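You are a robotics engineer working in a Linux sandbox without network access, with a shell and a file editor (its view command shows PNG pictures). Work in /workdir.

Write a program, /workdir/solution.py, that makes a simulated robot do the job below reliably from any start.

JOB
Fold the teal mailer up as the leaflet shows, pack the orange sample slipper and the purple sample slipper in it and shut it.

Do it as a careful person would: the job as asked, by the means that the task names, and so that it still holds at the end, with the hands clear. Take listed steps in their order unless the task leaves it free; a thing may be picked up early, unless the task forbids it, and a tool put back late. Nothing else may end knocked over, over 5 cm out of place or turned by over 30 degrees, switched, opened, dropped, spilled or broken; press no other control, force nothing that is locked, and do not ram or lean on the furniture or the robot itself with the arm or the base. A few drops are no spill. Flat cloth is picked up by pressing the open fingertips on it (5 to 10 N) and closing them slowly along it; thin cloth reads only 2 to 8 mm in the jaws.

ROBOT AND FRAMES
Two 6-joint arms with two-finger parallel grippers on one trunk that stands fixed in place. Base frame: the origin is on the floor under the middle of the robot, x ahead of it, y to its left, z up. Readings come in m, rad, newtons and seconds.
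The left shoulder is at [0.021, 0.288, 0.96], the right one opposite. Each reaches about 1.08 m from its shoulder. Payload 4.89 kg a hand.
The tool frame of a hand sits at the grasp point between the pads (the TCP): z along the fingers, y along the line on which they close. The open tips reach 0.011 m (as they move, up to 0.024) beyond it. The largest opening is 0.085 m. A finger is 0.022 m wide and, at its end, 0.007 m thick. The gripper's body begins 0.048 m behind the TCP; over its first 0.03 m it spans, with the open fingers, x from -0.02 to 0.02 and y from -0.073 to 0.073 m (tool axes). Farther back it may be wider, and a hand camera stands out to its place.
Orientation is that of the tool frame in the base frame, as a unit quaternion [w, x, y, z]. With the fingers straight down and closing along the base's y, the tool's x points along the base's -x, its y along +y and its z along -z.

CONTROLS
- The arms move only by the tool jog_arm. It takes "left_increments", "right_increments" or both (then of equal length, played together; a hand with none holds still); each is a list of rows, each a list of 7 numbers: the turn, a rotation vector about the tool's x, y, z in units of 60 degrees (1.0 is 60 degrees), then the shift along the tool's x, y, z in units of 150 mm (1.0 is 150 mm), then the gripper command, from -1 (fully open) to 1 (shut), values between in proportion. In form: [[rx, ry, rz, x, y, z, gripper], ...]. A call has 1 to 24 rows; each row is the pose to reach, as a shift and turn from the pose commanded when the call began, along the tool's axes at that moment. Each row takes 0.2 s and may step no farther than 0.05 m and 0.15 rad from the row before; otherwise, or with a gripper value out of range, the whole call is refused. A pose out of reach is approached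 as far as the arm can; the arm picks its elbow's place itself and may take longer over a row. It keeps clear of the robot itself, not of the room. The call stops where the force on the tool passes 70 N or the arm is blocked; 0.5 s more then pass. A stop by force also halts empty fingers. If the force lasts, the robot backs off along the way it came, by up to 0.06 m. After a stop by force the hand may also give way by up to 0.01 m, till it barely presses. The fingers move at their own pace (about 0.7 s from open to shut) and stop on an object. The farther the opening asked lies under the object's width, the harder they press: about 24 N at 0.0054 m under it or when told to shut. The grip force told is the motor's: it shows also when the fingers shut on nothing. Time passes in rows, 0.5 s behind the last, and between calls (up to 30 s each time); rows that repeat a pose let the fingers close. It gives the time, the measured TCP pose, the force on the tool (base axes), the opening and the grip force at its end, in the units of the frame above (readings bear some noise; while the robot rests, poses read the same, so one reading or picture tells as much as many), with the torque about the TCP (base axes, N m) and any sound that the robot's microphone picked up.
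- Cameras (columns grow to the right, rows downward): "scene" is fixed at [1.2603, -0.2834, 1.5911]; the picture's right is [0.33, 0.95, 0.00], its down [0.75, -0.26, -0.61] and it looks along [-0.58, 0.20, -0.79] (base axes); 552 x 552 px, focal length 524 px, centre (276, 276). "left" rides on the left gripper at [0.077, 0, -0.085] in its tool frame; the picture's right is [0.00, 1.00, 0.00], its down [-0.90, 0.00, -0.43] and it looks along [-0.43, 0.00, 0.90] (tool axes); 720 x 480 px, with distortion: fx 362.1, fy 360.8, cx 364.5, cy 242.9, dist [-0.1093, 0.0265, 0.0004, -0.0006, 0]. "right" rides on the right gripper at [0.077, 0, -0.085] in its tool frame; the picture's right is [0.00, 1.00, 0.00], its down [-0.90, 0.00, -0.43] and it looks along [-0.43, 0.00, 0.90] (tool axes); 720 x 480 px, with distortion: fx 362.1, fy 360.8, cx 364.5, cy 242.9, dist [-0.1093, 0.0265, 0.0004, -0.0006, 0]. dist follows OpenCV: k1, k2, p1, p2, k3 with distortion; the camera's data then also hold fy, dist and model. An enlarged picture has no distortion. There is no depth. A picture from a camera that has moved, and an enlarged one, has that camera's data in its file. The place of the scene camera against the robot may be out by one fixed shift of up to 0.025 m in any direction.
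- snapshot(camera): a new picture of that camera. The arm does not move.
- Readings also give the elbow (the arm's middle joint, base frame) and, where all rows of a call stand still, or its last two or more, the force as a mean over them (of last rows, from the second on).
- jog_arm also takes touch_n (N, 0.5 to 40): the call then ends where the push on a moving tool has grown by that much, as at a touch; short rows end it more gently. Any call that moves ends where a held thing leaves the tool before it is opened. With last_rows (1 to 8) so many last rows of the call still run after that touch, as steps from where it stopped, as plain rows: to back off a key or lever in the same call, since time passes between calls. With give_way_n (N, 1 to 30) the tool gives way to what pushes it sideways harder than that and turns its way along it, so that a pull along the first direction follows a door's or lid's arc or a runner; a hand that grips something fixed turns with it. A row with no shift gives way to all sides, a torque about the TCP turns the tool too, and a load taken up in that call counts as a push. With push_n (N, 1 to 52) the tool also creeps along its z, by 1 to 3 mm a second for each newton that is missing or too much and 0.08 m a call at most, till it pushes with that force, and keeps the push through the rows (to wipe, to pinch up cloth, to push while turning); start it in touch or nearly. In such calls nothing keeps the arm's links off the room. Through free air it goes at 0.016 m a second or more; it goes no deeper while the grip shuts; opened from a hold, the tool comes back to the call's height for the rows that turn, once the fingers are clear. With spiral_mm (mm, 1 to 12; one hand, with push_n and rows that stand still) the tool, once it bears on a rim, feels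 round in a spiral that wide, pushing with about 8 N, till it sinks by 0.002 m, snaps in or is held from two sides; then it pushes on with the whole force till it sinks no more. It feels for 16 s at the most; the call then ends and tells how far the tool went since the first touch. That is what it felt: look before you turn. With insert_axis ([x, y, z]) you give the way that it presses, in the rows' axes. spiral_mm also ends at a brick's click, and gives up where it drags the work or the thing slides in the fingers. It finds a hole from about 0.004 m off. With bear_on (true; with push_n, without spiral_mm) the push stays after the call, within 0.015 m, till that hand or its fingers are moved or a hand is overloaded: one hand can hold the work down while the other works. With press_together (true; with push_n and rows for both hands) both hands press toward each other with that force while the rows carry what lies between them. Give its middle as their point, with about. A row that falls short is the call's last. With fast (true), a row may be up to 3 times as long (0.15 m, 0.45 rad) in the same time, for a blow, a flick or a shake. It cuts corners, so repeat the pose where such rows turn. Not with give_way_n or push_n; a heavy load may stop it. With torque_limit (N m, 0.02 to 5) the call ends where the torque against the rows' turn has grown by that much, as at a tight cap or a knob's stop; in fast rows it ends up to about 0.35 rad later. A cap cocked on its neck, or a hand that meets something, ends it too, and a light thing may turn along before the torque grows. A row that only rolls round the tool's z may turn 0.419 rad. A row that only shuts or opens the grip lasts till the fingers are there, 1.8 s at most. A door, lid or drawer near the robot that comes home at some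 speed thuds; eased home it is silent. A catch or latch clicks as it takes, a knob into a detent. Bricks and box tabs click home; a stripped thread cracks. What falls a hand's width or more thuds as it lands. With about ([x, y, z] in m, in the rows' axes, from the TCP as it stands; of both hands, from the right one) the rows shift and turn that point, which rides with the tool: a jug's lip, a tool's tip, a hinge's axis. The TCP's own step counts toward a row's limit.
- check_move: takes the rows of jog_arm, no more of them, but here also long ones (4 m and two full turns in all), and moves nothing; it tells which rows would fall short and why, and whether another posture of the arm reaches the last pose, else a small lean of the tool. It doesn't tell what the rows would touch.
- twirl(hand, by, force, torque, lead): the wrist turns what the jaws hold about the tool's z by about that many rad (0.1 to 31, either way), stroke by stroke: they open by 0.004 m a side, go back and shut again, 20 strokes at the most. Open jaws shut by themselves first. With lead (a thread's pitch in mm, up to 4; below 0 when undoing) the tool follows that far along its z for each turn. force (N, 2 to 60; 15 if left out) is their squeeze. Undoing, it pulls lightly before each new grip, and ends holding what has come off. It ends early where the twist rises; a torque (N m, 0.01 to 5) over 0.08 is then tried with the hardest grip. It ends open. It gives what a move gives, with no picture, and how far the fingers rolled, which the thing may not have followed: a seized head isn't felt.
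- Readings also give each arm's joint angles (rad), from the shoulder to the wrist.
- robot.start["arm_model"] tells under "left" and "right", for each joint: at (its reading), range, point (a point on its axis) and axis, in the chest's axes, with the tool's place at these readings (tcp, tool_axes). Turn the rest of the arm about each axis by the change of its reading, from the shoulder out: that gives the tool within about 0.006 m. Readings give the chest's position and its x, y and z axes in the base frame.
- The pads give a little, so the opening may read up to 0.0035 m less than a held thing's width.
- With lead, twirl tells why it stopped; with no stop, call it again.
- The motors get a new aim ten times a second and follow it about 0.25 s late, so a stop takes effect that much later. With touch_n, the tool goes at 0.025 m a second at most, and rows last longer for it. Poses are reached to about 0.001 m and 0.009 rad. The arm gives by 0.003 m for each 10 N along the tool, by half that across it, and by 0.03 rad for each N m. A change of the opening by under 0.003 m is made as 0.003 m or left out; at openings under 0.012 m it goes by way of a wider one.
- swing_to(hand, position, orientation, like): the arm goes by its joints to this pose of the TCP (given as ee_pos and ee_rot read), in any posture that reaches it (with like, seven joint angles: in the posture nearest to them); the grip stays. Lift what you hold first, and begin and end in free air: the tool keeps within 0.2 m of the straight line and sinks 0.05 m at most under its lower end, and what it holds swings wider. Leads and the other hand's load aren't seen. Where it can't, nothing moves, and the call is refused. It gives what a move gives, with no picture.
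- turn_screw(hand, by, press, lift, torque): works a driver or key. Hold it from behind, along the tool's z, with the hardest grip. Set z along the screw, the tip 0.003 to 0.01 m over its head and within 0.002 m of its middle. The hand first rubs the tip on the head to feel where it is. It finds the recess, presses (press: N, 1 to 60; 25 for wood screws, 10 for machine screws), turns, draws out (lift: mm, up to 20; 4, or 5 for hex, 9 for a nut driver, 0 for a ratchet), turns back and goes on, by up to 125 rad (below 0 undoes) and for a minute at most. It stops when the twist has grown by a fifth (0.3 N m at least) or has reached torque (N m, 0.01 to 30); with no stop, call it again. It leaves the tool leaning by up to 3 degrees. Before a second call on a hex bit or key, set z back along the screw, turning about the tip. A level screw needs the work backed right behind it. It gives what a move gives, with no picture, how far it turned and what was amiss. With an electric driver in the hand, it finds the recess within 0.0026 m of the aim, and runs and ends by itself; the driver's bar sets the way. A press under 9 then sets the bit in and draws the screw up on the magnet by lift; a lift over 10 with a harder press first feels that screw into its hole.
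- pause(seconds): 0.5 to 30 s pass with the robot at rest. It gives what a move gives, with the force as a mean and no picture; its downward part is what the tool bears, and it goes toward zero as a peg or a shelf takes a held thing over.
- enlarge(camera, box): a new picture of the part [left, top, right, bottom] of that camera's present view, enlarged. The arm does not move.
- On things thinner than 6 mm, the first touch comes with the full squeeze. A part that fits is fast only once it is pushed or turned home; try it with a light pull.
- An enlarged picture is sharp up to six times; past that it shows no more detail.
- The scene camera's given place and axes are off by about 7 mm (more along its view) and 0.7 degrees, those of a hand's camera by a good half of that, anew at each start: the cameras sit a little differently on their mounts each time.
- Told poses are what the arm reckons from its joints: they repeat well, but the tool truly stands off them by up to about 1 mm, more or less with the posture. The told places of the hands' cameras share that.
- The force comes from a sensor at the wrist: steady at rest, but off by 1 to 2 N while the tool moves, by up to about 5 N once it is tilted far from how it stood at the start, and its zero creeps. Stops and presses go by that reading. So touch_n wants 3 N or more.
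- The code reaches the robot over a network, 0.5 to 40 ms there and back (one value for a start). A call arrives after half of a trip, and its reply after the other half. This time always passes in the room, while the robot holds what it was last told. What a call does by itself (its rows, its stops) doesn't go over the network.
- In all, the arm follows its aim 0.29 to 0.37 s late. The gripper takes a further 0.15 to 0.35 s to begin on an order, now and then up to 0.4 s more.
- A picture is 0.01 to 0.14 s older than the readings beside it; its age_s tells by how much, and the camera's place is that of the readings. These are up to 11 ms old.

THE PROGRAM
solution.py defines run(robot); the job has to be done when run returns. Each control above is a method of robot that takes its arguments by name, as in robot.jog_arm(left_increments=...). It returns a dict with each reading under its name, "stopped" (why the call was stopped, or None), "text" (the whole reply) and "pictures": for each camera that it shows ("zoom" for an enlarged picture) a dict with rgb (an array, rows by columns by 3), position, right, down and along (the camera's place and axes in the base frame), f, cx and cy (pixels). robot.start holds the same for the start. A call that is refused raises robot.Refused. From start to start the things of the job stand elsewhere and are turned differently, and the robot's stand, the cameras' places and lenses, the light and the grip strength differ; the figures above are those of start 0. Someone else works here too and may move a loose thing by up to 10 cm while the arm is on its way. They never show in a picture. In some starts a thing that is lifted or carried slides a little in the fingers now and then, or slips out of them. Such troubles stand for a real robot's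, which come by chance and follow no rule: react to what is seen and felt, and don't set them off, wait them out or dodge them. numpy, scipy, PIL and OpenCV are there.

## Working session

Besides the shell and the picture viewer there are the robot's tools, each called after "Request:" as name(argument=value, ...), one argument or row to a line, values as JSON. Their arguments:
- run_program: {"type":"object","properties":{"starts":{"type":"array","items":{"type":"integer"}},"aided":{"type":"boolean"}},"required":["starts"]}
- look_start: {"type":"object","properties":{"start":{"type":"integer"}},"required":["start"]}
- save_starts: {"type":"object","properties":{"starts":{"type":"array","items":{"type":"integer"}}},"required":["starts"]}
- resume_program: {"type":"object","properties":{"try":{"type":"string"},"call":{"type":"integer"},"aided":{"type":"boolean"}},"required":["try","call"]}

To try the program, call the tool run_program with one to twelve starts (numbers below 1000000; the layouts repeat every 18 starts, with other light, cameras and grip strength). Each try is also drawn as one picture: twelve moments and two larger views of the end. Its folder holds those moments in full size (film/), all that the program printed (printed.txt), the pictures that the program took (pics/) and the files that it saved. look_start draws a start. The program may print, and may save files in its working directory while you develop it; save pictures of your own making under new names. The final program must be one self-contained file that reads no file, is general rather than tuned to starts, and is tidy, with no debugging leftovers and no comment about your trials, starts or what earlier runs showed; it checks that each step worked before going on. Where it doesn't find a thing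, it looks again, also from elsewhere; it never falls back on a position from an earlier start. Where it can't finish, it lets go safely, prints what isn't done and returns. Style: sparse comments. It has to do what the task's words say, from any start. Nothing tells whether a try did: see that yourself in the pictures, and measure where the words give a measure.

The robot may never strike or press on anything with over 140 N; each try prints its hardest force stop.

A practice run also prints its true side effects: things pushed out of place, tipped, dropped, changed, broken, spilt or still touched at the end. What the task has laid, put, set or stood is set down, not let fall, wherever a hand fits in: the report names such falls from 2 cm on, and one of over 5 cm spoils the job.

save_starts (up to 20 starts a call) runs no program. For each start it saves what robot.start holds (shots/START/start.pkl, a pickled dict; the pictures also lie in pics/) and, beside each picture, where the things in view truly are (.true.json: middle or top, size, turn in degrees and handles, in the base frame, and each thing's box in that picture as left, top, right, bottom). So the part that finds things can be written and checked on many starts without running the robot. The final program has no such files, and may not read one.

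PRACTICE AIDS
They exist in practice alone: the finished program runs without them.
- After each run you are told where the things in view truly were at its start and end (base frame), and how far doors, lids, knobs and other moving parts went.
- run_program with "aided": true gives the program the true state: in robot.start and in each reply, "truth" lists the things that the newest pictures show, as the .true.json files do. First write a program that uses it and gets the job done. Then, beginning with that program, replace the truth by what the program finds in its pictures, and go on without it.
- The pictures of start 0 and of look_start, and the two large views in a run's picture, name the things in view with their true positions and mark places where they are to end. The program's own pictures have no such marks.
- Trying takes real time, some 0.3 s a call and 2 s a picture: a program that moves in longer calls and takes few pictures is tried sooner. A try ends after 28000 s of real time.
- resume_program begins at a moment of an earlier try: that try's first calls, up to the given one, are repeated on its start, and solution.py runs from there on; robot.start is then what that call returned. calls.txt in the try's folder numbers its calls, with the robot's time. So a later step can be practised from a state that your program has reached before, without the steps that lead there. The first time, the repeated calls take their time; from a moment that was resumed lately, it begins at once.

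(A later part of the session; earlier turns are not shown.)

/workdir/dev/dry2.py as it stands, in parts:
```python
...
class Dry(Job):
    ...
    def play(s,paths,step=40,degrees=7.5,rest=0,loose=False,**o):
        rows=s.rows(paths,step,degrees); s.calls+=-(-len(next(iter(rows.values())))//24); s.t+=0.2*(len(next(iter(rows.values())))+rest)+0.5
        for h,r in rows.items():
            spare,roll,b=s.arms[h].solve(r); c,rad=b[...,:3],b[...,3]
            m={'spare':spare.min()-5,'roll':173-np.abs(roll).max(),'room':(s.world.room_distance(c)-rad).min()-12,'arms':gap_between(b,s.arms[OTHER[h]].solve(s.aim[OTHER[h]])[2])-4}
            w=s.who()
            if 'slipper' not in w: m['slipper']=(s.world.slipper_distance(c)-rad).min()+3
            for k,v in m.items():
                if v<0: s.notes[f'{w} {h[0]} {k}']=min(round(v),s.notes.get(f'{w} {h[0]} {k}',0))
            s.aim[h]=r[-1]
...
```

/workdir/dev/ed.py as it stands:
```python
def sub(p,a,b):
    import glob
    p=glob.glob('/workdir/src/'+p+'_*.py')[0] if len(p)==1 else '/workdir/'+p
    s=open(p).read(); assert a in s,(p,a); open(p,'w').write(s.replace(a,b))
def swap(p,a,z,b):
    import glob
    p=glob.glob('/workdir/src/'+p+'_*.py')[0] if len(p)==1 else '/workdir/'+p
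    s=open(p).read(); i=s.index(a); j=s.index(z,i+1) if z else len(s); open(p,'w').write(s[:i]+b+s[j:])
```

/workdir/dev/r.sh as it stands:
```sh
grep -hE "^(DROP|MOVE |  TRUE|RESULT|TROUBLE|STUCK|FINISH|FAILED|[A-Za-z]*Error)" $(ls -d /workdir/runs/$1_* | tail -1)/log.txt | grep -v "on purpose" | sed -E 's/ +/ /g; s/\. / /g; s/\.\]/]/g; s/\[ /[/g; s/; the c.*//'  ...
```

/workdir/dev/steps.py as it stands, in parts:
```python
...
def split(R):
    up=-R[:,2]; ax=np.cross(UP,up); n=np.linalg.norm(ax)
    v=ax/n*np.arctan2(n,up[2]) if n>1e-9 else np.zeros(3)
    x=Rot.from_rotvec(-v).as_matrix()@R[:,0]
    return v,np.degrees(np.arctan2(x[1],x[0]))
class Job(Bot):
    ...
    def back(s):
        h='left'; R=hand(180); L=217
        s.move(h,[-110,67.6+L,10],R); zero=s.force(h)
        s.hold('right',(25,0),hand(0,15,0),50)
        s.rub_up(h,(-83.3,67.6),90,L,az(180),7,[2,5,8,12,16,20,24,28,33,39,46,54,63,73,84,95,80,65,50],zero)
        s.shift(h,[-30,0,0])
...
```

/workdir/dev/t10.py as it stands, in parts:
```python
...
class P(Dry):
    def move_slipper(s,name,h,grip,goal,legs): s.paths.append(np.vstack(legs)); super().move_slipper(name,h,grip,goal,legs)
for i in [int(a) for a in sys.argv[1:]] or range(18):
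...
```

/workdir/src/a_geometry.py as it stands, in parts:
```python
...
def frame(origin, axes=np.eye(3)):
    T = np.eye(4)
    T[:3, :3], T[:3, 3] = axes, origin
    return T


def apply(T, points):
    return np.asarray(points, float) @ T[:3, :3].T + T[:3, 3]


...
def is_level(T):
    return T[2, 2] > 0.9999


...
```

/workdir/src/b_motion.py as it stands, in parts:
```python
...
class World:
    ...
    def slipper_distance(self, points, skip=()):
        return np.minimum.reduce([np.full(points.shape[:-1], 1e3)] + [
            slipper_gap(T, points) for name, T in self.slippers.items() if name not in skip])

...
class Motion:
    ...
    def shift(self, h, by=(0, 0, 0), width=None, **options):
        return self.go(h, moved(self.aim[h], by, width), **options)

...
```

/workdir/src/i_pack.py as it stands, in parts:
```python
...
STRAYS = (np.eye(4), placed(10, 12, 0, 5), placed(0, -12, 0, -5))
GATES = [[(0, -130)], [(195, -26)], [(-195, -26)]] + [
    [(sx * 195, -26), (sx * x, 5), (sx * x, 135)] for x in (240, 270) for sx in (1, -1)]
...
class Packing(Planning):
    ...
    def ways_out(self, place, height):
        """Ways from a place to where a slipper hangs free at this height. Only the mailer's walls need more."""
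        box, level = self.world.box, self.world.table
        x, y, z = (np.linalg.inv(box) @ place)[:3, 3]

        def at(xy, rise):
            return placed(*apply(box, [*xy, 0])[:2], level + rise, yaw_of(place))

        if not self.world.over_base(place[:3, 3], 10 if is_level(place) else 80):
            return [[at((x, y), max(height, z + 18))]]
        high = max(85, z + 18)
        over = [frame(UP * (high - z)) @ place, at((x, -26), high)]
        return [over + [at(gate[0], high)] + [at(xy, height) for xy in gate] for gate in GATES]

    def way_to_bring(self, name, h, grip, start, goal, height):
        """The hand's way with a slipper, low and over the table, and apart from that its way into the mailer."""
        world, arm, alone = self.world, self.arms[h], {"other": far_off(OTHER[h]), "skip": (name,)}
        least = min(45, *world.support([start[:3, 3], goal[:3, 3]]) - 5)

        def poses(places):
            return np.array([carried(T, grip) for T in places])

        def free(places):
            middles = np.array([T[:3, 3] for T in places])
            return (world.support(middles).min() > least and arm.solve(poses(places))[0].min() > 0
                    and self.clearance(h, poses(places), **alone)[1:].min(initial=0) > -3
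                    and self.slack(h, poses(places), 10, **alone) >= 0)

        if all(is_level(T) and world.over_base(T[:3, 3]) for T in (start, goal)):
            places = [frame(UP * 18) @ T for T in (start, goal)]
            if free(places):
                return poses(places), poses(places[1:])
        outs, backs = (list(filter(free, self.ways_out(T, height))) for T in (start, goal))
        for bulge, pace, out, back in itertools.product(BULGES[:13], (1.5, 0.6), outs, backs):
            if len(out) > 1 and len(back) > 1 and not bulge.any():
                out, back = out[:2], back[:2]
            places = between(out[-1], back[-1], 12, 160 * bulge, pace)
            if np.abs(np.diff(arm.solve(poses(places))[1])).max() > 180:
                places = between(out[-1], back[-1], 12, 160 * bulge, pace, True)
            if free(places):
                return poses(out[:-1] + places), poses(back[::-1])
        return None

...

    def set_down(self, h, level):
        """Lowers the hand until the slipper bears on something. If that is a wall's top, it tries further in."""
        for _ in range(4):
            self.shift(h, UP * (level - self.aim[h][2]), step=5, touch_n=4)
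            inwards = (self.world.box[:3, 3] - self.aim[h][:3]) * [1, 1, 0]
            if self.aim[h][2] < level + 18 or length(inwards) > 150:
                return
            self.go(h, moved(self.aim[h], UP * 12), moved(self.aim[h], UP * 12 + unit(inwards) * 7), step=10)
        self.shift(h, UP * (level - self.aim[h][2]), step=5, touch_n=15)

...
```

Request:
resume_program(
  try="056_start41",
  call=320,
  aided=true,
)

```text
start 41: the program ran to its end; ended at 899 s after 195 calls; force stops 0; side effects: none; picture: runs/064_start41/film.png
truly, at the start (base frame, m): teal mailer middle [0.745, 0.02, 0.741], turned -24.0 degrees; orange sample slipper middle [0.413, 0.004, 0.761], turned -38.0 degrees; teal mailer inside top [0.747, 0.023, 0.743], turned -24.0 degrees; purple sample slipper middle [1.035, 0.071, 0.761], turned -174.0 degrees; mailer leaflet middle [0.748, 0.515, 0.873], turned 0.0 degrees; teal mailer front wall middle [0.705, -0.072, 0.741], turned to 0.0 degrees (shut 90.0, open 0.0); teal mailer left lid wing middle [0.721, 0.249, 0.741], turned to 0.0 degrees (shut 90.0, open 0.0); teal mailer left front ear middle [0.588, -0.02, 0.741], turned to -0.0 degrees (shut 90.0, open 0.0); teal mailer left back ear middle [0.667, 0.161, 0.741], turned to 0.0 degrees (shut 90.0, open 0.0); teal mailer right front ear middle [0.823, -0.122, 0.741], turned to -0.0 degrees (shut 90.0, open 0.0); teal mailer left inner wall middle [0.557, 0.102, 0.741], turned to 0.0 degrees (shut 90.0, open 0.0); teal mailer left wall top middle [0.59, 0.088, 0.741], turned to 0.0 degrees (shut 90.0, open 0.0); teal mailer left outer wall middle [0.623, 0.073, 0.741], turned to 0.0 degrees (shut 90.0, open 0.0); teal mailer lid middle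 [0.824, 0.202, 0.741], turned to -0.0 degrees (shut 90.0, open 0.0); teal mailer tuck flap middle [0.862, 0.289, 0.741], turned to -0.0 degrees (shut 90.0, open 0.0); teal mailer right outer wall middle [0.867, -0.034, 0.741], turned to 0.0 degrees (shut 90.0, open 0.0)
truly, at the end (base frame, m): teal mailer middle [0.499, 0.003, 0.741], turned -89.0 degrees; teal mailer right wall top middle [0.5, -0.094, 0.807], turned to 87.2 degrees (shut 90.0, open 0.0); teal mailer left wall top middle [0.497, 0.101, 0.807], turned to 84.7 degrees (shut 90.0, open 0.0); teal mailer right lid wing middle [0.5, -0.086, 0.78], turned to 90.8 degrees (shut 90.0, open 0.0); teal mailer left lid wing middle [0.497, 0.093, 0.78], turned to 90.6 degrees (shut 90.0, open 0.0); teal mailer right outer wall middle [0.5, -0.098, 0.774], turned to 89.6 degrees (shut 90.0, open 0.0); teal mailer right inner wall middle [0.5, -0.09, 0.775], turned to 92.2 degrees (shut 90.0, open 0.0); teal mailer left outer wall middle [0.497, 0.105, 0.774], turned to 89.6 degrees (shut 90.0, open 0.0); teal mailer left inner wall middle [0.497, 0.097, 0.775], turned to 94.7 degrees (shut 90.0, open 0.0); teal mailer lid middle [0.499, 0.004, 0.804], turned to 91.1 degrees (shut 90.0, open 0.0); teal mailer right back ear middle [0.537, -0.094, 0.772], turned to 89.6 degrees (shut 90.0, open 0.0); teal mailer front wall middle [0.431, 0.002, 0.774], turned to 89.3 degrees (shut 90.0, open 0.0); teal mailer tuck flap middle [0.434, 0.002, 0.773], turned to 88.5 degrees (shut 90.0, open 0.0); teal mailer back wall middle [0.566, 0.005, 0.774], turned to 90.9 degrees (shut 90.0, open 0.0)
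truly, parts that move: teal mailer front wall turns from 90 (shut) to 0 (open) degrees: 0 at the start, 0 to 91.2 on the way, 89.3 at the end; teal mailer left lid wing turns from 90 (shut) to 0 (open) degrees: 0 at the start, 0 to 171.7 on the way, 90.6 at the end; teal mailer left front ear turns from 90 (shut) to 0 (open) degrees: -0 at the start, -0 to 89.6 on the way, 89.6 at the end; teal mailer left back ear turns from 90 (shut) to 0 (open) degrees: 0 at the start, 0 to 89.6 on the way, 89.6 at the end; teal mailer right front ear turns from 90 (shut) to 0 (open) degrees: -0 at the start, -0 to 89.6 on the way, 89.6 at the end; teal mailer left inner wall turns from 90 (shut) to 0 (open) degrees: 0 at the start, 0 to 94.7 on the way, 94.7 at the end; teal mailer left wall top turns from 90 (shut) to 0 (open) degrees: 0 at the start, 0 to 84.7 on the way, 84.7 at the end; teal mailer left outer wall turns from 90 (shut) to 0 (open) degrees: 0 at the start, 0 to 89.6 on the way, 89.6 at the end
pack: dropped on purpose
pack: dropped on purpose
```

```bash
cd /workdir; bash dev/r.sh 064
```

```text
MOVE orange left [31 0 20.1 8 -20 270 64 ] to [-16 32] 6
DROP orange at [-75.7 -26 ] 0
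 TRUE2 [-64 -29 67] 1 tilt 47 seen [-66 -30 67] [-0 45 1] box [505 3]
MOVE orange left [-42 0 3 0 0 180 82] to [-200.2 -14.8] 1
MOVE orange left [31 0 20.1 8 20 90 64 ] to [16 32] 4
 TRUE7 [13 34 25] 176 tilt 0 seen [14 33 24] [175 0 0] box [505 4]
RESULT True 0
MOVE purple left [-42 0 10.1 -38 -12.4 18 82 ] to [-163.1 314.5] 1
MOVE purple left [31 0 17 8 0 90 64] to [12 -29] 4
DROP purple at [-96.4 -26 ] 0
 TRUE12 [-131 -28 65] 179 tilt 48 seen [-132 -27 66] [177 48 8] box [505 5]
MOVE purple left [31 0 17 8 0 90 64] to [12 -29] 2
 TRUE15 [8 -25 25] -176 tilt 0 seen [10 -24 24] [-175 0 0] box [505 4]
RESULT True 0
 TRUE17 [8 -25 25] -176 tilt 0 seen [10 -24 24] [-175 0 0] box [505 4]
 TRUE19 [8 -24 25] -176 tilt 0 seen [10 -24 24] [-177 0 0] box [505 4]
 TRUE21 [8 -25 25] -177 tilt 0 seen [10 -24 24] [-177 0 0] box [499 4]
FINISH True
```

```bash
cd /workdir/dev; echo '{"from":[56,36,21],"drops":{"orange":[0.88],"purple":[0.45]},"finish":true}' > redrop.json
```

```text
(no output)
```

Request:
resume_program(
  try="056_start36",
  call=316,
  aided=true,
)

```text
start 36: the program ran to its end; ended at 931 s after 225 calls; force stops 0; side effects: gift sample orange was dropped, not set down; orange sample slipper was let fall 7 cm into its place; picture: runs/065_start36/film.png
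truly, at the start (base frame, m): teal mailer middle [0.65, -0.1, 0.741], turned -15.0 degrees; orange sample slipper middle [0.401, 0.082, 0.761], turned -14.0 degrees; teal mailer inside top [0.651, -0.096, 0.743], turned -15.0 degrees; purple sample slipper middle [1.005, -0.209, 0.761], turned -27.0 degrees; teal mailer front wall middle [0.624, -0.196, 0.741], turned to 0.0 degrees (shut 90.0, open 0.0); teal mailer left front ear middle [0.501, -0.162, 0.741], turned to -0.0 degrees (shut 90.0, open 0.0); teal mailer right front ear middle [0.748, -0.228, 0.741], turned to -0.0 degrees (shut 90.0, open 0.0); mailer leaflet middle [0.7, 0.367, 0.873], turned -6.0 degrees; teal mailer left lid wing middle [0.592, 0.123, 0.741], turned to 0.0 degrees (shut 90.0, open 0.0); teal mailer left outer wall middle [0.521, -0.065, 0.741], turned to 0.0 degrees (shut 90.0, open 0.0); teal mailer left back ear middle [0.552, 0.029, 0.741], turned to 0.0 degrees (shut 90.0, open 0.0); teal mailer right outer wall middle [0.779, -0.134, 0.741], turned to 0.0 degrees (shut 90.0, open 0.0); teal mailer left wall top middle [0.486, -0.056, 0.741], turned to 0.0 degrees (shut 90.0, open 0.0); teal mailer tuck flap middle [0.726, 0.184, 0.741], turned to -0.0 degrees (shut 90.0, open 0.0); teal mailer lid middle [0.701, 0.092, 0.741], turned to -0.0 degrees (shut 90.0, open 0.0); teal mailer right wall top middle [0.814, -0.143, 0.741], turned to 0.0 degrees (shut 90.0, open 0.0)
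truly, at the end (base frame, m): teal mailer middle [0.451, -0.085, 0.741], turned -101.0 degrees; teal mailer right wall top middle [0.432, -0.181, 0.807], turned to 87.3 degrees (shut 90.0, open 0.0); teal mailer left wall top middle [0.469, 0.011, 0.807], turned to 87.3 degrees (shut 90.0, open 0.0); teal mailer right lid wing middle [0.434, -0.174, 0.78], turned to 89.1 degrees (shut 90.0, open 0.0); teal mailer right outer wall middle [0.432, -0.185, 0.774], turned to 89.6 degrees (shut 90.0, open 0.0); teal mailer left lid wing middle [0.467, 0.003, 0.78], turned to 89.1 degrees (shut 90.0, open 0.0); teal mailer right inner wall middle [0.433, -0.178, 0.775], turned to 92.1 degrees (shut 90.0, open 0.0); teal mailer left outer wall middle [0.469, 0.014, 0.774], turned to 89.6 degrees (shut 90.0, open 0.0); teal mailer left inner wall middle [0.468, 0.007, 0.775], turned to 92.0 degrees (shut 90.0, open 0.0); teal mailer lid middle [0.451, -0.086, 0.804], turned to 91.1 degrees (shut 90.0, open 0.0); teal mailer front wall middle [0.384, -0.073, 0.774], turned to 89.3 degrees (shut 90.0, open 0.0); teal mailer tuck flap middle [0.387, -0.073, 0.773], turned to 88.5 degrees (shut 90.0, open 0.0); teal mailer back wall middle [0.516, -0.098, 0.774], turned to 90.9 degrees (shut 90.0, open 0.0)
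truly, parts that move: teal mailer front wall turns from 90 (shut) to 0 (open) degrees: 0 at the start, 0 to 162.1 on the way, 89.3 at the end; teal mailer left front ear turns from 90 (shut) to 0 (open) degrees: -0 at the start, -78.9 to 168.5 on the way, 89.6 at the end; teal mailer right front ear turns from 90 (shut) to 0 (open) degrees: -0 at the start, -78.9 to 168.4 on the way, 89.6 at the end; teal mailer left lid wing turns from 90 (shut) to 0 (open) degrees: 0 at the start, 0 to 168.8 on the way, 89.1 at the end; teal mailer left outer wall turns from 90 (shut) to 0 (open) degrees: 0 at the start, -0.1 to 90.4 on the way, 89.6 at the end; teal mailer left back ear turns from 90 (shut) to 0 (open) degrees: 0 at the start, -68.2 to 166.6 on the way, 89.6 at the end; teal mailer right outer wall turns from 90 (shut) to 0 (open) degrees: 0 at the start, 0 to 90.4 on the way, 89.6 at the end; teal mailer left wall top turns from 90 (shut) to 0 (open) degrees: 0 at the start, 0 to 98.5 on the way, 87.3 at the end
pack: a move was stopped (stopped in row 24 (right hand): the held thing left the tool; the commanded pose is now the measured one)
pack: dropped on purpose
pack: a move was stopped (stopped in row 6 (right hand): the held thing left the tool; the commanded pose is now the measured one)
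pack: dropped on purpose
pack: the slipper is not in the fingers
```

```bash
cd /workdir; bash dev/r.sh 065; cat src/g_steps.py
```

```text
MOVE orange right [31 0 20.8 8 -25 270 64 ] to [-16 32] 4
TROUBLE pack Trouble('a move was stopped (stopped in row 24 (right hand): the held thing left the tool
 TRUE1 [-60 -145 21] 15 tilt 0 seen [-60 -143 21] [15 0 0] box [451 -87]
MOVE orange left [31 0 20.8 8 25 90 64 ] to [16 32] 4
DROP orange at [16 3] 0
 TRUE4 [23 4 24] 170 tilt 0 seen [25 4 24] [170 0 0] box [450 -87]
MOVE orange left [31 0 20.8 8 25 90 64 ] to [16 32] 1
 TRUE6 [8 29 24] 176 tilt 0 seen [10 30 24] [175 0 0] box [451 -91]
RESULT True 1
MOVE purple right [-20 0 6.8 -20 0 180 82 ] to [66.9 399.9] 1
MOVE purple right [31 0 17 8 0 90 64] to [12 -29] 6
TROUBLE pack Trouble('a move was stopped (stopped in row 6 (right hand): the held thing left the tool
MOVE purple right [31 0 17 8 0 90 64] to [12 -29] 6
DROP purple at [-66.9 -26 ] 0
 TRUE13 [-59 -31 64] -179 tilt 44 seen [-59 -31 65] [-179 -43 -3] box [451 -90]
MOVE purple left [31 0 17 8 0 90 64] to [12 -29] 2
TROUBLE pack Trouble('the slipper is not in the fingers') pack move_slipper move_slipper take take
 TRUE15 [-52 -31 62] -179 tilt 39 seen [-52 -31 62] [-177 -39 -1] box [451 -89]
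MOVE purple left [31 0 17 8 0 90 64] to [12 -29] 2
 TRUE18 [12 -29 24] -178 tilt 0 seen [15 -27 24] [-178 0 0] box [452 -85]
RESULT True 0
 TRUE20 [10 -28 24] -178 tilt 0 seen [12 -27 24] [-179 0 0] box [453 -89]
 TRUE22 [10 -26 24] -179 tilt 0 seen [13 -25 24] [-179 0 0] box [454 -86]
 TRUE24 [12 -26 24] -179 tilt 0 seen [13 -25 24] [-179 0 0] box [452 -84]
FINISH True
from f_sight import *


LIFT_STOPS = (3, 7, 11, 15, 20, 25, 31, 38, 46, 55, 65, 75, 85)
SWAYS = ({"front": 94, "back": 98}, {"front": 82, "back": 82})


def inside(sx):
    return [(sx * x, y) for x in (0, 20, 40) for y in (-25, -10, 5)]


def beside(sx):
    return [(sx * x, y) for x in (145, 158) for y in (-25, -10)]


def side_work():
    return np.vstack([side_edge(1).path(70), roll_path()])


class Folding(Sight):
    """The folds. The hand h works on the mailer's side of the same name while the other one holds it."""

    def on(self, path, h="right"):
        return carried(self.world.box, mirrored(path, SIGN[h]))

    def felt(self, h, zero):
        return (self.force(h) - zero) @ self.world.box[:3, :3]

    def nudge(self, h, by, width=None, **options):
        self.shift(h, self.world.box[:3, :3] @ by, width, **options)

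    def expect(self, h, **folds):
        self.world.folds.update({f"{h} {name}".replace("_", " "): angle for name, angle in folds.items()})

    def best_hold(self, h, spots, work, states):
        """The pose for holding the card down that leaves most room, also to the other hand on its path."""
        leans = [(0, 0)] + [(lean, towards) for lean in (12, 22, 32) for towards in range(0, 360, 45)]
        poses = np.array([pose([x, y, 0], camera, *lean) for x, y in spots for camera in range(0, 360, 45)
                          for lean in leans])
        poses[:, 2] = CARD + np.abs(tool_axes(poses)[:, 2, :2]) @ [11, 4.5]
        room = np.minimum(22.0, self.world.support(self.on(poses)[:, :3]) - 15)
        for state in states:
            k = room > 0
            if k.any():
                room[k] = np.minimum(room[k], self.clearance(
                    h, self.on(poses[k]), None, {**self.world.folds, **state}, ("base",), True))
        theirs = self.arms[OTHER[h]].solve(resample(work, 30, 20))[2].reshape(-1, 4)
        theirs, best = theirs[theirs[:, 3] > 8.5], (-np.inf, poses[0])
        room -= length(poses[:, 3:5]) / 10
        for i in np.argsort(-room):
            if room[i] <= max(best[0], -5):
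                break
            gap = gap_between(self.arms[h].solve(self.on(poses[i]))[2], theirs) - 5
            best = max(best, (min(room[i], gap), poses[i]), key=lambda found: found[0])
        return best[1], best[0]

    def hold(self, h, spots, force, work, states=({},)):
        p, room = self.best_hold(h, spots, work, states)
        if room < -3:
            raise Trouble("no room to hold the mailer down")
        self.press(h, self.on(p), force)

    def press(self, h, p, force):
        """Presses on the card with the shut fingertips, without pushing it sideways."""
        self.travel(h, moved(p, UP * 8))
        self.confirm()
        zero = self.force(h)
        self.nudge(h, -UP * (8.5 + force / 4), step=6)
        for _ in range(5):
            f = self.felt(h, zero)
            if length(f[:2]) < 2.5 and abs(f[2] - force) < 0.1 * force + 1:
                return
            self.nudge(h, np.r_[f[:2] / 3, np.clip((f[2] - force) / 2.1, -9, 9)], step=6)
        if abs(self.felt(h, zero)[2] - force) > 0.3 * force:
            raise Trouble("the card is not held down")

    def let_go(self, h):
        p = self.aim[h].copy()
        p[:3] = self.measured(h)[:3]
        self.go(h, moved(p, UP * 2), moved(p, UP * 12), step=8)

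    def bite(self, h, touch, normal, force):
        """Feels for the table beside a card's edge, then creeps against the edge until it presses with this force."""
        self.travel(h, moved(touch, normal * 7 + UP * 9))
        zero = self.force(h)
        self.shift(h, -UP * 11, step=5, rest=1)
        self.shift(h, UP * max(self.force(h)[2] - zero[2] - 1.5, 0) / 2.6 - normal * 3.5, step=4, rest=1)
        sliding, f = self.force(h), 0
        while f < force and (touch - self.aim[h])[:3] @ normal < 4 + force / 1.5:
            self.shift(h, -normal * np.clip((force - f) / 2.5, 1, 1.5 if f < 2 else 3))
            f = (self.force(h) - sliding) @ normal
        if f < 0.4 * force:
            raise Trouble("the card's edge is not where it was seen")
        return zero

    def lift_edge(self, h, edge, force, stops, bowing=0):
        """Carries a flap's free edge up by friction, pressing it towards its crease all the way."""
        last, reach = edge.state(self.world.folds)
        if last < 2:
            last, reach = 0, edge.reach
        touch = edge.finger(last, reach)
        zero = self.bite(h, self.on(touch), self.world.box[:3, :3] @ edge.normal, force - 1)
        offset = apply(np.linalg.inv(self.world.box), self.aim[h][:3]) - touch[:3]
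        reach, offset = reach + offset @ edge.out, offset - edge.out * (offset @ edge.out)
        for a in [a for a in stops if a > last + 2]:
            f, before = self.felt(h, zero), reach
            if f @ edge.normal < 0.2 * force * cos(last):
                raise Trouble("the flap slipped off the finger")
            wanted = min(force, np.interp(last, [20, 45], [force, 7]))
            reach -= np.clip((wanted - f @ (edge.normal * cos(last) + UP * sin(last))) / 2.8, -0.6, 1.5)
            reach -= bowing * (a - last) * np.interp(a, [0, 20, 46, 60], [0, 1, 1, 0])
            angles = np.union1d(np.linspace(last, a, int(np.ceil((a - last) / 5)) + 1), edge.hand_over.clip(last, a))
            way = [edge.finger(b, np.interp(b, [last, a], [before, reach])) for b in angles[1:]]
            self.go(h, self.on(moved(way, offset)), step=6, degrees=3)
            last = a
        return reach

    def overfold(self, h, path, first):
        """Folds a wall right over, as far as it goes, so that it springs back to upright."""
        self.travel(h, self.on(path([first]), h)[0])
        zero = self.force(h)
        self.go(h, self.on(path(np.arange(first, 156, 5.0)), h), step=18, rest=1)
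        for a in range(160, 201, 5):
            self.go(h, self.on(path([a]), h), step=4)
            if self.felt(h, zero)[2] > (30 if self.measured(h)[2] < self.world.table + 17 else 48):
                break
        self.go(h, self.on(path(np.arange(a, 60, -5.0)), h), step=25)

    def drag(self, h, finger, goal):
        """Slides the flat blank along under one fingertip."""
        self.give_room(h, resample([self.on(finger), carried(goal, finger)], 50))
        self.press(h, self.on(finger), 33)
        self.shift(h, (goal - self.world.box)[:3, 3], step=15, rest=1)
        self.world.box = goal
        self.let_go(h)

    def fold_front(self, h):
        edge = front_edge(SIGN[h])
        work = np.vstack([self.on(edge.path(55)), self.on(front_path(np.arange(20, 181, 20.0)), h)])
        self.hold(OTHER[h], [(x, y) for x in (-15, 15) for y in (22, 34)], 44, work, ({}, {"front": 160}))
        if self.world.folds["front"] < 17:
            self.lift_edge(h, edge, 15, (9, 35, 55))
            self.nudge(h, edge.out * 45, step=20)
            self.world.folds["front"] = 22
        self.overfold(h, front_path, min(self.world.folds["front"] - 6, 55))
        self.nudge(h, [0, -20, 20])
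        self.world.folds["front"] = 88
        for side in HANDS:
            self.expect(side, front_ear=-41)
        self.let_go(OTHER[h])

    def carry(self, h, grip, stops):
        """Takes the mailer by its front wall and slides it through these places."""
        path = [carried(B, grip) for B in stops]
        self.give_room(h, path)
        self.travel(h, self.on(moved(grip, [0, -45 * cos(self.world.folds["front"]), 0], 45)))
        self.go(h, self.on(grip), rest=4)
        if not CARD / 2 < self.width(h) < 2 * CARD:
            raise Trouble("the front wall is not between the fingers")
        try:
            self.go(h, path, step=15, degrees=4, rest=1)
        finally:
            self.world.move_box(stops[np.argmin(length((np.array(path) - self.aim[h])[:, :3]))])
        self.shift(h, width=40, rest=3, loose=True)
        self.shift(h, UP * 50)

    def lift_back(self, h):
        edge = back_edge(SIGN[h])
        self.hold(OTHER[h], [(SIGN[h] * x, y) for x in (25, 45) for y in (-15, 0)], 34, self.on(edge.path(85)),
                  ({}, {"back": 85, "lid": 12}))
        self.lift_edge(h, edge, 4.5, LIFT_STOPS, 0.1)
        self.go(h, self.on([moved(edge.finger(a), -UP * 12) for a in range(80, 29, -5)]), step=20)
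        self.nudge(h, edge.normal * 25)
        self.world.folds["back"] = 40
        self.let_go(OTHER[h])

    def fold_back(self, h):
        first = min(LID_END.state(self.world.folds)[0] - 4, 70)
        states = [{"back": a, "left back ear": e, "right back ear": e} for a, e in ((90, 0), (120, 0), (140, -20), (160, -75))]
        self.hold(OTHER[h], beside(-SIGN[h]), 35, self.on(back_path(np.arange(first, 181, 15.0)), h), states)
        self.overfold(h, back_path, first)
        self.nudge(h, UP * 40)
        self.world.folds.update(back=92, front=85)
        for side in HANDS:
            self.expect(side, back_ear=-41)
        self.let_go(OTHER[h])

    def fold_ears(self, h):
        self.hold(OTHER[h], inside(-SIGN[h]), 22, self.on(np.vstack([ear_path(1), ear_path(-1)]), h), SWAYS)
        for name, sy in ((h + " back ear", 1), (h + " front ear", -1)):
            if self.world.folds[name] < 80:
                path = self.on(ear_path(sy), h)
                self.travel(h, path[0])
                self.go(h, path, step=15, rest=2)
                self.go(h, path[:-8:-1], moved(path[-8], UP * 45), step=20)
                self.world.folds[name] = 88
        self.let_go(OTHER[h])

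    def stand_walls(self, h):
        """Eases the front and back walls in as far as their creases will let them stay."""
        front, back = self.on([pose([50, y, 45], 270) for y in (-110, -77.5)], h), self.on(upright_path(), h)
        self.hold(OTHER[h], beside(-SIGN[h]), 15, np.vstack([front, back]), SWAYS)
        self.travel(h, front[0])
        self.go(h, front, front[0], step=12)
        self.travel(h, back[0])
        self.go(h, back, step=20, rest=2)
        self.go(h, moved(back[-3], UP * 20), moved(back[-3], UP * 50))
        self.world.folds.update(front=90, back=88)
        self.let_go(OTHER[h])

    def raise_side(self, h):
        edge = side_edge(SIGN[h])
        reach = self.lift_edge(h, edge, 5, LIFT_STOPS[:-4], 0.11)
        path = self.on([moved(edge.finger(a, reach), -UP * np.interp(a, [46, 65], [0, 10])) for a in range(50, 76, 5)])
        self.go(h, path, step=12, rest=2)
        self.go(h, path[::-1], step=20)
        self.nudge(h, [SIGN[h] * 50, 0, 0])
        self.expect(h, wall=27, strip=6, inner=2)

    def roll_side(self, h):
        """Rolls the inner wall over and down, and rocks the pinched walls until the tabs find their slots."""
        def pinch(width, lean, asked=0):
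            return self.on(pose([102 - width / 2, 0, 14 + width / 2 * sin(lean)], 270, lean, 0, asked), h)

        path = self.on(roll_path(self.world.folds[h + " strip"] + self.world.folds[h + " inner"] > 70), h)
        self.travel(h, path[0])
        self.nudge(OTHER[h], UP * 7)
        self.go(h, path[:-4], step=15)
        self.go(h, path[-4:], step=8, loose=True)
        self.go(h, pinch(29, 0, 29), rest=1, loose=True)
        for lean in (0, 0, 9, 0, 6, -1, 4, 0):
            width = self.width(h)
            self.go(h, pinch(max(width - 5, 11), lean, (width - 9) * (width > 21.5)), degrees=3, rest=2, loose=True)
        for width in (14, 17, 30):
            self.shift(h, width=width, rest=2, loose=True)
        self.nudge(h, UP * 55)

    def fold_side(self, h):
        self.hold(OTHER[h], inside(-SIGN[h]), 30, self.on(side_work(), h), SWAYS)
        if side_edge(SIGN[h]).state(self.world.folds)[0] < 22:
            self.raise_side(h)
        self.clicks = 0
        self.roll_side(h)
        ridge = self.on(pose([97, 0, 68], 270), h)
        self.go(h, moved(ridge, UP * 12), rest=3)
        self.go(h, moved(ridge, -UP * 8), step=6, rest=1)
        self.go(h, moved(ridge, UP * 12))
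        self.expect(h, **dict.fromkeys(("wall", "strip", "inner"), 90 if self.clicks else 50))
        self.let_go(OTHER[h])

    def fold_wing(self, h):
        self.press(OTHER[h], self.on(WALL_TOP, h), 28)
        path = self.on(wing_path(), h)
        self.travel(h, path[0])
        self.go(h, path, step=12, rest=2)
        self.go(h, path[:-9:-1], step=20)
        self.nudge(h, [SIGN[h] * 30, -10, 20])
        self.expect(h, wing=90)
        self.let_go(OTHER[h])

    def back_up(self, h):
        """Stands the other hand behind the back wall, so that the mailer cannot slide away."""
        self.travel(OTHER[h], self.on(moved(BACKSTOP, [0, 8, 0]), h))
        self.confirm()
        self.go(OTHER[h], self.on(BACKSTOP, h))

    def fold_tuck(self, h):
        self.back_up(h)
        path = self.on(tuck_path(self.world.folds["lid"] + self.world.folds["back"] - 90), h)
        self.travel(h, path[0])
        self.go(h, path[1:], step=8, rest=1)
        self.go(h, path[:4:-1], moved(path[5], UP * 40), step=15)
        self.world.folds.update(lid=15, tuck=55)

    def shut_lid(self, h):
        if self.world.folds["tuck"] < 35:
            self.fold_tuck(h)
        else:
            self.back_up(h)
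        path = self.on(shutting_path(0), h)
        self.travel(h, moved(path[0], UP * 10), ("lid", "tuck"))
        for p in path:
            self.go(h, p, step=8, loose=True)
        self.nudge(h, -UP * 9, step=4)
        self.nudge(h, UP * 30, width=0)
        self.world.folds.update(lid=90, tuck=90)
        self.go(h, self.on(moved(LID_TOP, UP * 30)))
        self.go(h, self.on([moved(LID_TOP, UP * z) for z in (4, -7)]), step=6, rest=1)
        self.nudge(h, UP * 60)
        self.nudge(OTHER[h], [0, 15, 10])
```

```bash
cd /workdir && grep -H "true grip" runs/05[1-7]*/log.txt runs/06*/log.txt | sed -E 's/runs\/0//; s/_start/:/; s/\/log.txt:bring true grip//' | python3 -c "
import sys,re
n=0
for l in sys.stdin:
    v=[float(x) for x in re.findall(r'-?\d+\.?\d*',l.split('[')[1])]
    if v[0]<20: continue
    n+=1; yaw=(v[3]+45)%90-45
    if abs(yaw)>4 or abs(v[1])>4 or v[4]>7 or abs(v[0]-30)>4: print(l.split()[0],v[:3],round(yaw),v[4])
print(n)
"; grep -c "set_down.*STOP" runs/05[67]*/log.txt | tr '\n' ' ' | sed 's/runs\///g; s/\/log.txt//g'; echo; grep -h "set_down" runs/05[467]*/log.txt runs/06*/log.txt | grep -E "[LR]\[ *-?[0-9.]+ +-?[0-9.]+ +(4|5|6|7|8|9)[0-9]\." | cut -c1-100 | head; grep -H "left the tool" runs/05[1-8]*/printed.txt runs/065*/printed.txt | grep -i pack | cut -c6-100
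```

```text
54:19 [35.8, 0.4, 15.5] 2 3.0
54:19 [26.8, 4.3, 18.6] 5 7.0
54:19 [34.8, -0.9, 14.5] -2 3.0
54:23 [35.5, -0.4, 15.0] 3 3.0
54:23 [26.2, 7.4, 23.1] 4 2.0
54:26 [34.2, 2.8, 16.0] 3 3.0
54:26 [35.7, -0.8, 15.0] 3 2.0
54:26 [26.7, 1.9, 24.8] 5 2.0
54:26 [35.9, 0.3, 17.0] -2 2.0
54:27 [28.7, -5.5, 21.9] -2 2.0
54:27 [37.7, 4.4, 21.6] 1 4.0
54:27 [34.8, 0.5, 16.8] -4 2.0
54:28 [25.6, 3.2, 21.9] 5 2.0
54:28 [35.3, -1.5, 14.8] -2 2.0
54:29 [28.0, -5.3, 22.1] -2 3.0
54:29 [35.4, -1.3, 16.0] -3 2.0
54:30 [36.1, 4.5, 14.4] 2 3.0
54:30 [36.4, 0.0, 15.4] -4 2.0
56:25 [34.4, 0.1, 16.3] 2 2.0
56:25 [34.5, 0.3, 17.3] 4 2.0
56:25 [34.5, -0.3, 16.3] 3 2.0
56:25 [34.5, -0.3, 17.3] 3 2.0
56:25 [34.9, -1.7, 17.3] 4 2.0
56:25 [34.5, -0.3, 17.0] 3 2.0
56:25 [35.4, 0.8, 16.3] 3 2.0
56:25 [34.4, 0.7, 16.3] 3 2.0
56:25 [34.5, -0.9, 16.3] 2 2.0
56:25 [34.7, -0.7, 16.3] 4 2.0
56:33 [34.1, 4.7, 15.0] 2 2.0
56:33 [34.2, 1.9, 15.1] 6 9.0
56:33 [34.5, -1.4, 15.0] -3 2.0
56:35 [35.0, -0.4, 18.6] 1 2.0
56:35 [36.8, 3.7, 24.2] 2 2.0
56:35 [34.8, -0.4, 15.5] -3 2.0
56:36 [33.1, -1.0, 17.3] 4 2.0
56:36 [33.9, 2.8, 20.4] 5 2.0
56:36 [34.3, 1.4, 15.3] -3 2.0
56:39 [37.9, -3.9, 25.9] -5 9.0
56:39 [25.9, -1.8, 27.5] -4 1.0
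56:39 [35.5, 1.1, 17.8] -3 2.0
56:41 [35.5, -1.2, 19.1] 1 2.0
56:41 [34.9, 1.5, 16.0] -4 2.0
56:42 [35.7, 0.9, 16.4] 3 2.0
56:42 [30.5, 0.5, 11.5] -7 2.0
56:42 [35.0, -0.4, 16.4] -3 2.0
56:52 [35.3, 3.2, 14.4] 3 3.0
56:52 [37.3, -1.1, 19.2] -1 4.0
56:52 [36.3, -0.3, 16.7] -1 3.0
57:31 [34.4, 3.2, 15.5] 2 2.0
57:32 [38.5, -2.4, 25.0] -6 2.0
57:37 [35.4, -3.8, 15.4] 3 2.0
57:43 [35.4, 0.6, 18.5] 2 3.0
57:44 [34.4, -5.4, 18.3] 0 2.0
57:46 [35.7, 0.8, 16.0] -4 2.0
57:47 [33.3, 4.1, 14.9] 2 3.0
60:41 [35.9, -0.7, 18.6] 1 2.0
61:41 [33.8, -1.8, 15.5] 5 2.0
62:41 [35.5, -1.2, 16.0] 4 2.0
63:41 [21.9, -6.6, 31.5] 40 93.0
63:41 [21.3, -7.8, 34.0] 35 93.0
63:41 [34.9, 2.0, 13.5] 2 2.0
64:41 [36.6, 0.5, 20.1] 4 2.0
64:41 [29.8, 1.8, 13.0] -4 13.0
65:36 [35.2, 0.5, 20.6] 5 2.0
83
056_start25:4 056_start33:1 056_start35:2 056_start36:4 056_start39:4 056_start41:3 056_start42:1 056_start52:1 057_start22:1 057_start31:0 057_start32:1 057_start37:1 057_start43:1 057_start44:1 057_start46:1 057_start47:0 
051_start21/printed.txt:packing the slippers: a move was stopped (stopped in row 3 (right hand)
051_start24/printed.txt:packing the slippers: a move was stopped (stopped in row 5 (right hand)
051_start24/printed.txt:packing the slippers: a move was stopped (stopped in row 2 (right hand)
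051_start24/printed.txt:packing the slippers: a move was stopped (stopped in row 14 (left hand)
051_start26/printed.txt:packing the slippers: a move was stopped (stopped in row 17 (right hand
051_start28/printed.txt:packing the slippers: a move was stopped (stopped in row 2 (right hand)
051_start28/printed.txt:packing the slippers: a move was stopped (stopped in row 2 (right hand)
051_start28/printed.txt:packing the slippers: a move was stopped (stopped in row 2 (right hand)
054_start26/printed.txt:packing the slippers: a move was stopped (stopped in row 2 (right hand)
054_start29/printed.txt:packing the slippers: a move was stopped (stopped in row 6 (left hand):
054_start30/printed.txt:packing the slippers: a move was stopped (stopped in row 2 (left hand):
054_start30/printed.txt:packing the slippers: a move was stopped (stopped in row 2 (left hand):
056_start33/printed.txt:packing the slippers: a move was stopped (stopped in row 12 (left hand)
056_start36/printed.txt:packing the slippers: a move was stopped (stopped in row 23 (right hand
056_start36/printed.txt:packing the slippers: a move was stopped (stopped in row 6 (left hand):
056_start36/printed.txt:packing the slippers: a move was stopped (stopped in row 6 (right hand)
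057_start44/printed.txt:packing the slippers: a move was stopped (stopped in row 9 (right hand)
065_start36/printed.txt:pack: a move was stopped (stopped in row 24 (right hand): the held thin
065_start36/printed.txt:pack: a move was stopped (stopped in row 6 (right hand): the held thing
```

```bash
cd /workdir && cat > dev/a.py <<'EOF'
from ed import *
swap('i',"        high = max(85, z + 18)","    def way_to_bring",'''        high = max(85, z + 18)
        low = 50 if is_level(place) and self.world.slipper_distance(apply(box, [*ENTRY, 25])) > 10 else high
        over = [frame(UP * (low - z)) @ place, at(ENTRY, low), at(ENTRY, high)]
        return [over + [at(gate[0], high)] + [at(xy, height) for xy in gate] for gate in GATES]

''')
sub('i',"GATES = [","ENTRY = (0, -26)\nGATES = [")
sub('i',"out[:2], back[:2]","out[:3], back[:3]")
swap('i',"    def set_down","    def move_slipper",'''    def set_down(self, h, level):
        """Lowers the hand until the slipper bears on something."""
        self.shift(h, UP * (level - self.aim[h][2]), step=5, touch_n=4)
        if self.aim[h][2] > level + 12:
            self.shift(h, UP * (level - self.aim[h][2]), step=5, touch_n=8)

''')
EOF
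cd dev && python3 a.py && cat t10.py | head -30; (timeout 570 python3 t10.py 0 1 2 3 4 5 6 7 8 > /tmp/a.txt & timeout 570 python3 t10.py 9 10 11 12 13 14 15 16 17 > /tmp/b.txt; wait); cat /tmp/a.txt /tmp/b.txt | sed -E "s/'reach<reach . slipper': -[0-9]+,? ?//g" | cut -c1-200
```

```text
# packing only, from the saved states
from top import *
NC=6 if len(sys.argv)<2 else 3; D=pickle.load(open('packstate.pkl','rb')); ims=[]
class P(Dry):
    def move_slipper(s,name,h,grip,goal,legs): s.paths.append(np.vstack(legs)); super().move_slipper(name,h,grip,goal,legs)
for i in [int(a) for a in sys.argv[1:]] or range(18):
    R=FakeRobot(i); R.Refused=KeyError; b=P(R); b.i=i; b.calls=b.t=b.pics=0; b.notes={}; b.moves=[]; b.paths=[]; t=time.time()
    b.world.__dict__.update(D[i][0]); b.aim=D[i][1]
    try:
        for k in range(6):
            if not all(map(b.world.packed,SLIPPERS)): b.pack_next(); b.look()
    except Trouble as e: b.moves.append(repr(e))
    print(i,*b.moves,round(time.time()-t),b.notes or '',flush=True); ims.append(draw(i,b.world,b.paths,0.25 if len(sys.argv)<2 else 0.35))
while len(ims)%NC: ims.append(ims[0]*0)
cv2.imwrite('/workdir/pics/t.png',np.vstack([np.hstack(ims[k:k+NC]) for k in range(0,len(ims),NC)]))
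0 or(31,26)>506,-89^20 pr(-20,20)>825,-211^20 pr(31,8)>441,-106^20 3 {'reach<take r slipper': -13}
1 ol(-20,0)>735,-199^20 or(31,22)>523,-168^20 pr(31,8)>464,-182^20 16 {'reach<take r slipper': -13}
2 ol(31,26)>545,19^20 pl(31,36)>808,159^20 pl(31,8)>484,-9^20 2 {'reach<take l slipper': -13}
3 ol(31,36)>477,21^20 pr(31,49)>805,130^20 pl(31,8)>416,-7^20 4 {'reach<take l slipper': -13, 'reach<take r slipper': -14}
4 ol(31,22)>530,18^20 pl(31,9)>469,-10^20 1 {'reach<take l slipper': -13}
5 ol(31,26)>556,43^20 pl(-20,48)>807,135^20 pl(31,8)>495,39^20 3 {'reach<take l slipper': -13, 'reach<take l spare': -2}
6 ol(31,26)>556,-4^20 pr(25,40)>824,-198^20 pr(31,8)>495,0^20 4 {'reach<take l slipper': -13, 'reach<take r slipper': -13}
7 or(31,26)>554,-60^20 pr(-20,20)>796,-122^20 pr(31,13)>489,-77^20 5 {'reach<take r slipper': -13}
8 ol(31,8)>720,32^20 or(31,26)>534,-69^20 pr(31,8)>473,-41^20 31 {'reach<take l slipper': -13, 'reach<take r slipper': -13}
9 ol(31,26)>540,69^20 pl(31,41)>854,332^20 pl(31,8)>479,65^20 2 {'reach<take l slipper': -13}
10 ol(31,22)>540,32^20 pr(-20,0)>818,-190^20 pl(31,9)>479,4^42 66 {'reach<take l slipper': -13}
11 ol(31,26)>511,-35^20 pl(31,9)>450,-29^20 1 {'reach<take l slipper': -13}
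12 ol(31,22)>549,29^20 pl(31,22)>488,25^20 2 {'reach<take l slipper': -13, 'reach<take l spare': -1}
13 ol(31,26)>532,-6^20 pl(31,26)>827,203^20 pl(31,8)>471,22^20 2 {'reach<take l slipper': -13}
14 ol(31,26)>525,105^20 pl(31,17)>464,77^20 1 {'reach<take l slipper': -13}
15 ol(31,26)>518,120^20 pl(-20,20)>853,323^20 pl(31,8)>457,92^20 2 {'reach<take l slipper': -13}
16 or(31,26)>542,-65^20 pl(31,17)>477,-82^20 1 {'reach<take r slipper': -13, 'reach<take l slipper': -13}
17 ol(31,26)>509,14^20 pl(31,49)>777,-92^20 pr(31,8)>448,-14^20 3 {'reach<take l slipper': -14, 'reach<take r slipper': -13}
```

```bash
cd /workdir/dev && sed -i "s/if 'slipper' not in w: m/if 'slipper' not in w and 'reach' not in w and 'shove' not in w: m/" dry2.py; (SRC=/workdir/dev/src_058 timeout 570 python3 t10.py 0 1 2 3 4 5 6 7 8 > /tmp/a0.txt & SRC=/workdir/dev/src_058 timeout 570 python3 t10.py 9 10 11 12 13 14 15 16 17 > /tmp/b0.txt; wait); diff <(cat /tmp/a0.txt /tmp/b0.txt | sed -E 's/ [0-9]+ (\{.*)?$//') <(cat /tmp/a.txt /tmp/b.txt | sed -E 's/ [0-9]+ (\{.*)?$//'); grep -E "^(1|8|10) " /tmp/a0.txt /tmp/b0.txt; timeout 300 python3 t15.py 9
```

```text
7c7
< 6 ol(31,26)>556,28^20 pr(25,40)>824,-198^20 pr(31,8)>495,0^20
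---
> 6 ol(31,26)>556,-4^20 pr(25,40)>824,-198^20 pr(31,8)>495,0^20
/tmp/a0.txt:1 ol(-20,0)>735,-199^20 or(31,22)>523,-168^20 pr(31,8)>464,-182^20 13 
/tmp/a0.txt:8 ol(31,8)>720,32^20 or(31,26)>534,-69^20 pr(31,8)>473,-41^20 28 
/tmp/b0.txt:10 ol(31,22)>540,32^20 pr(-20,0)>818,-190^20 pl(31,9)>479,4^42 59 
```

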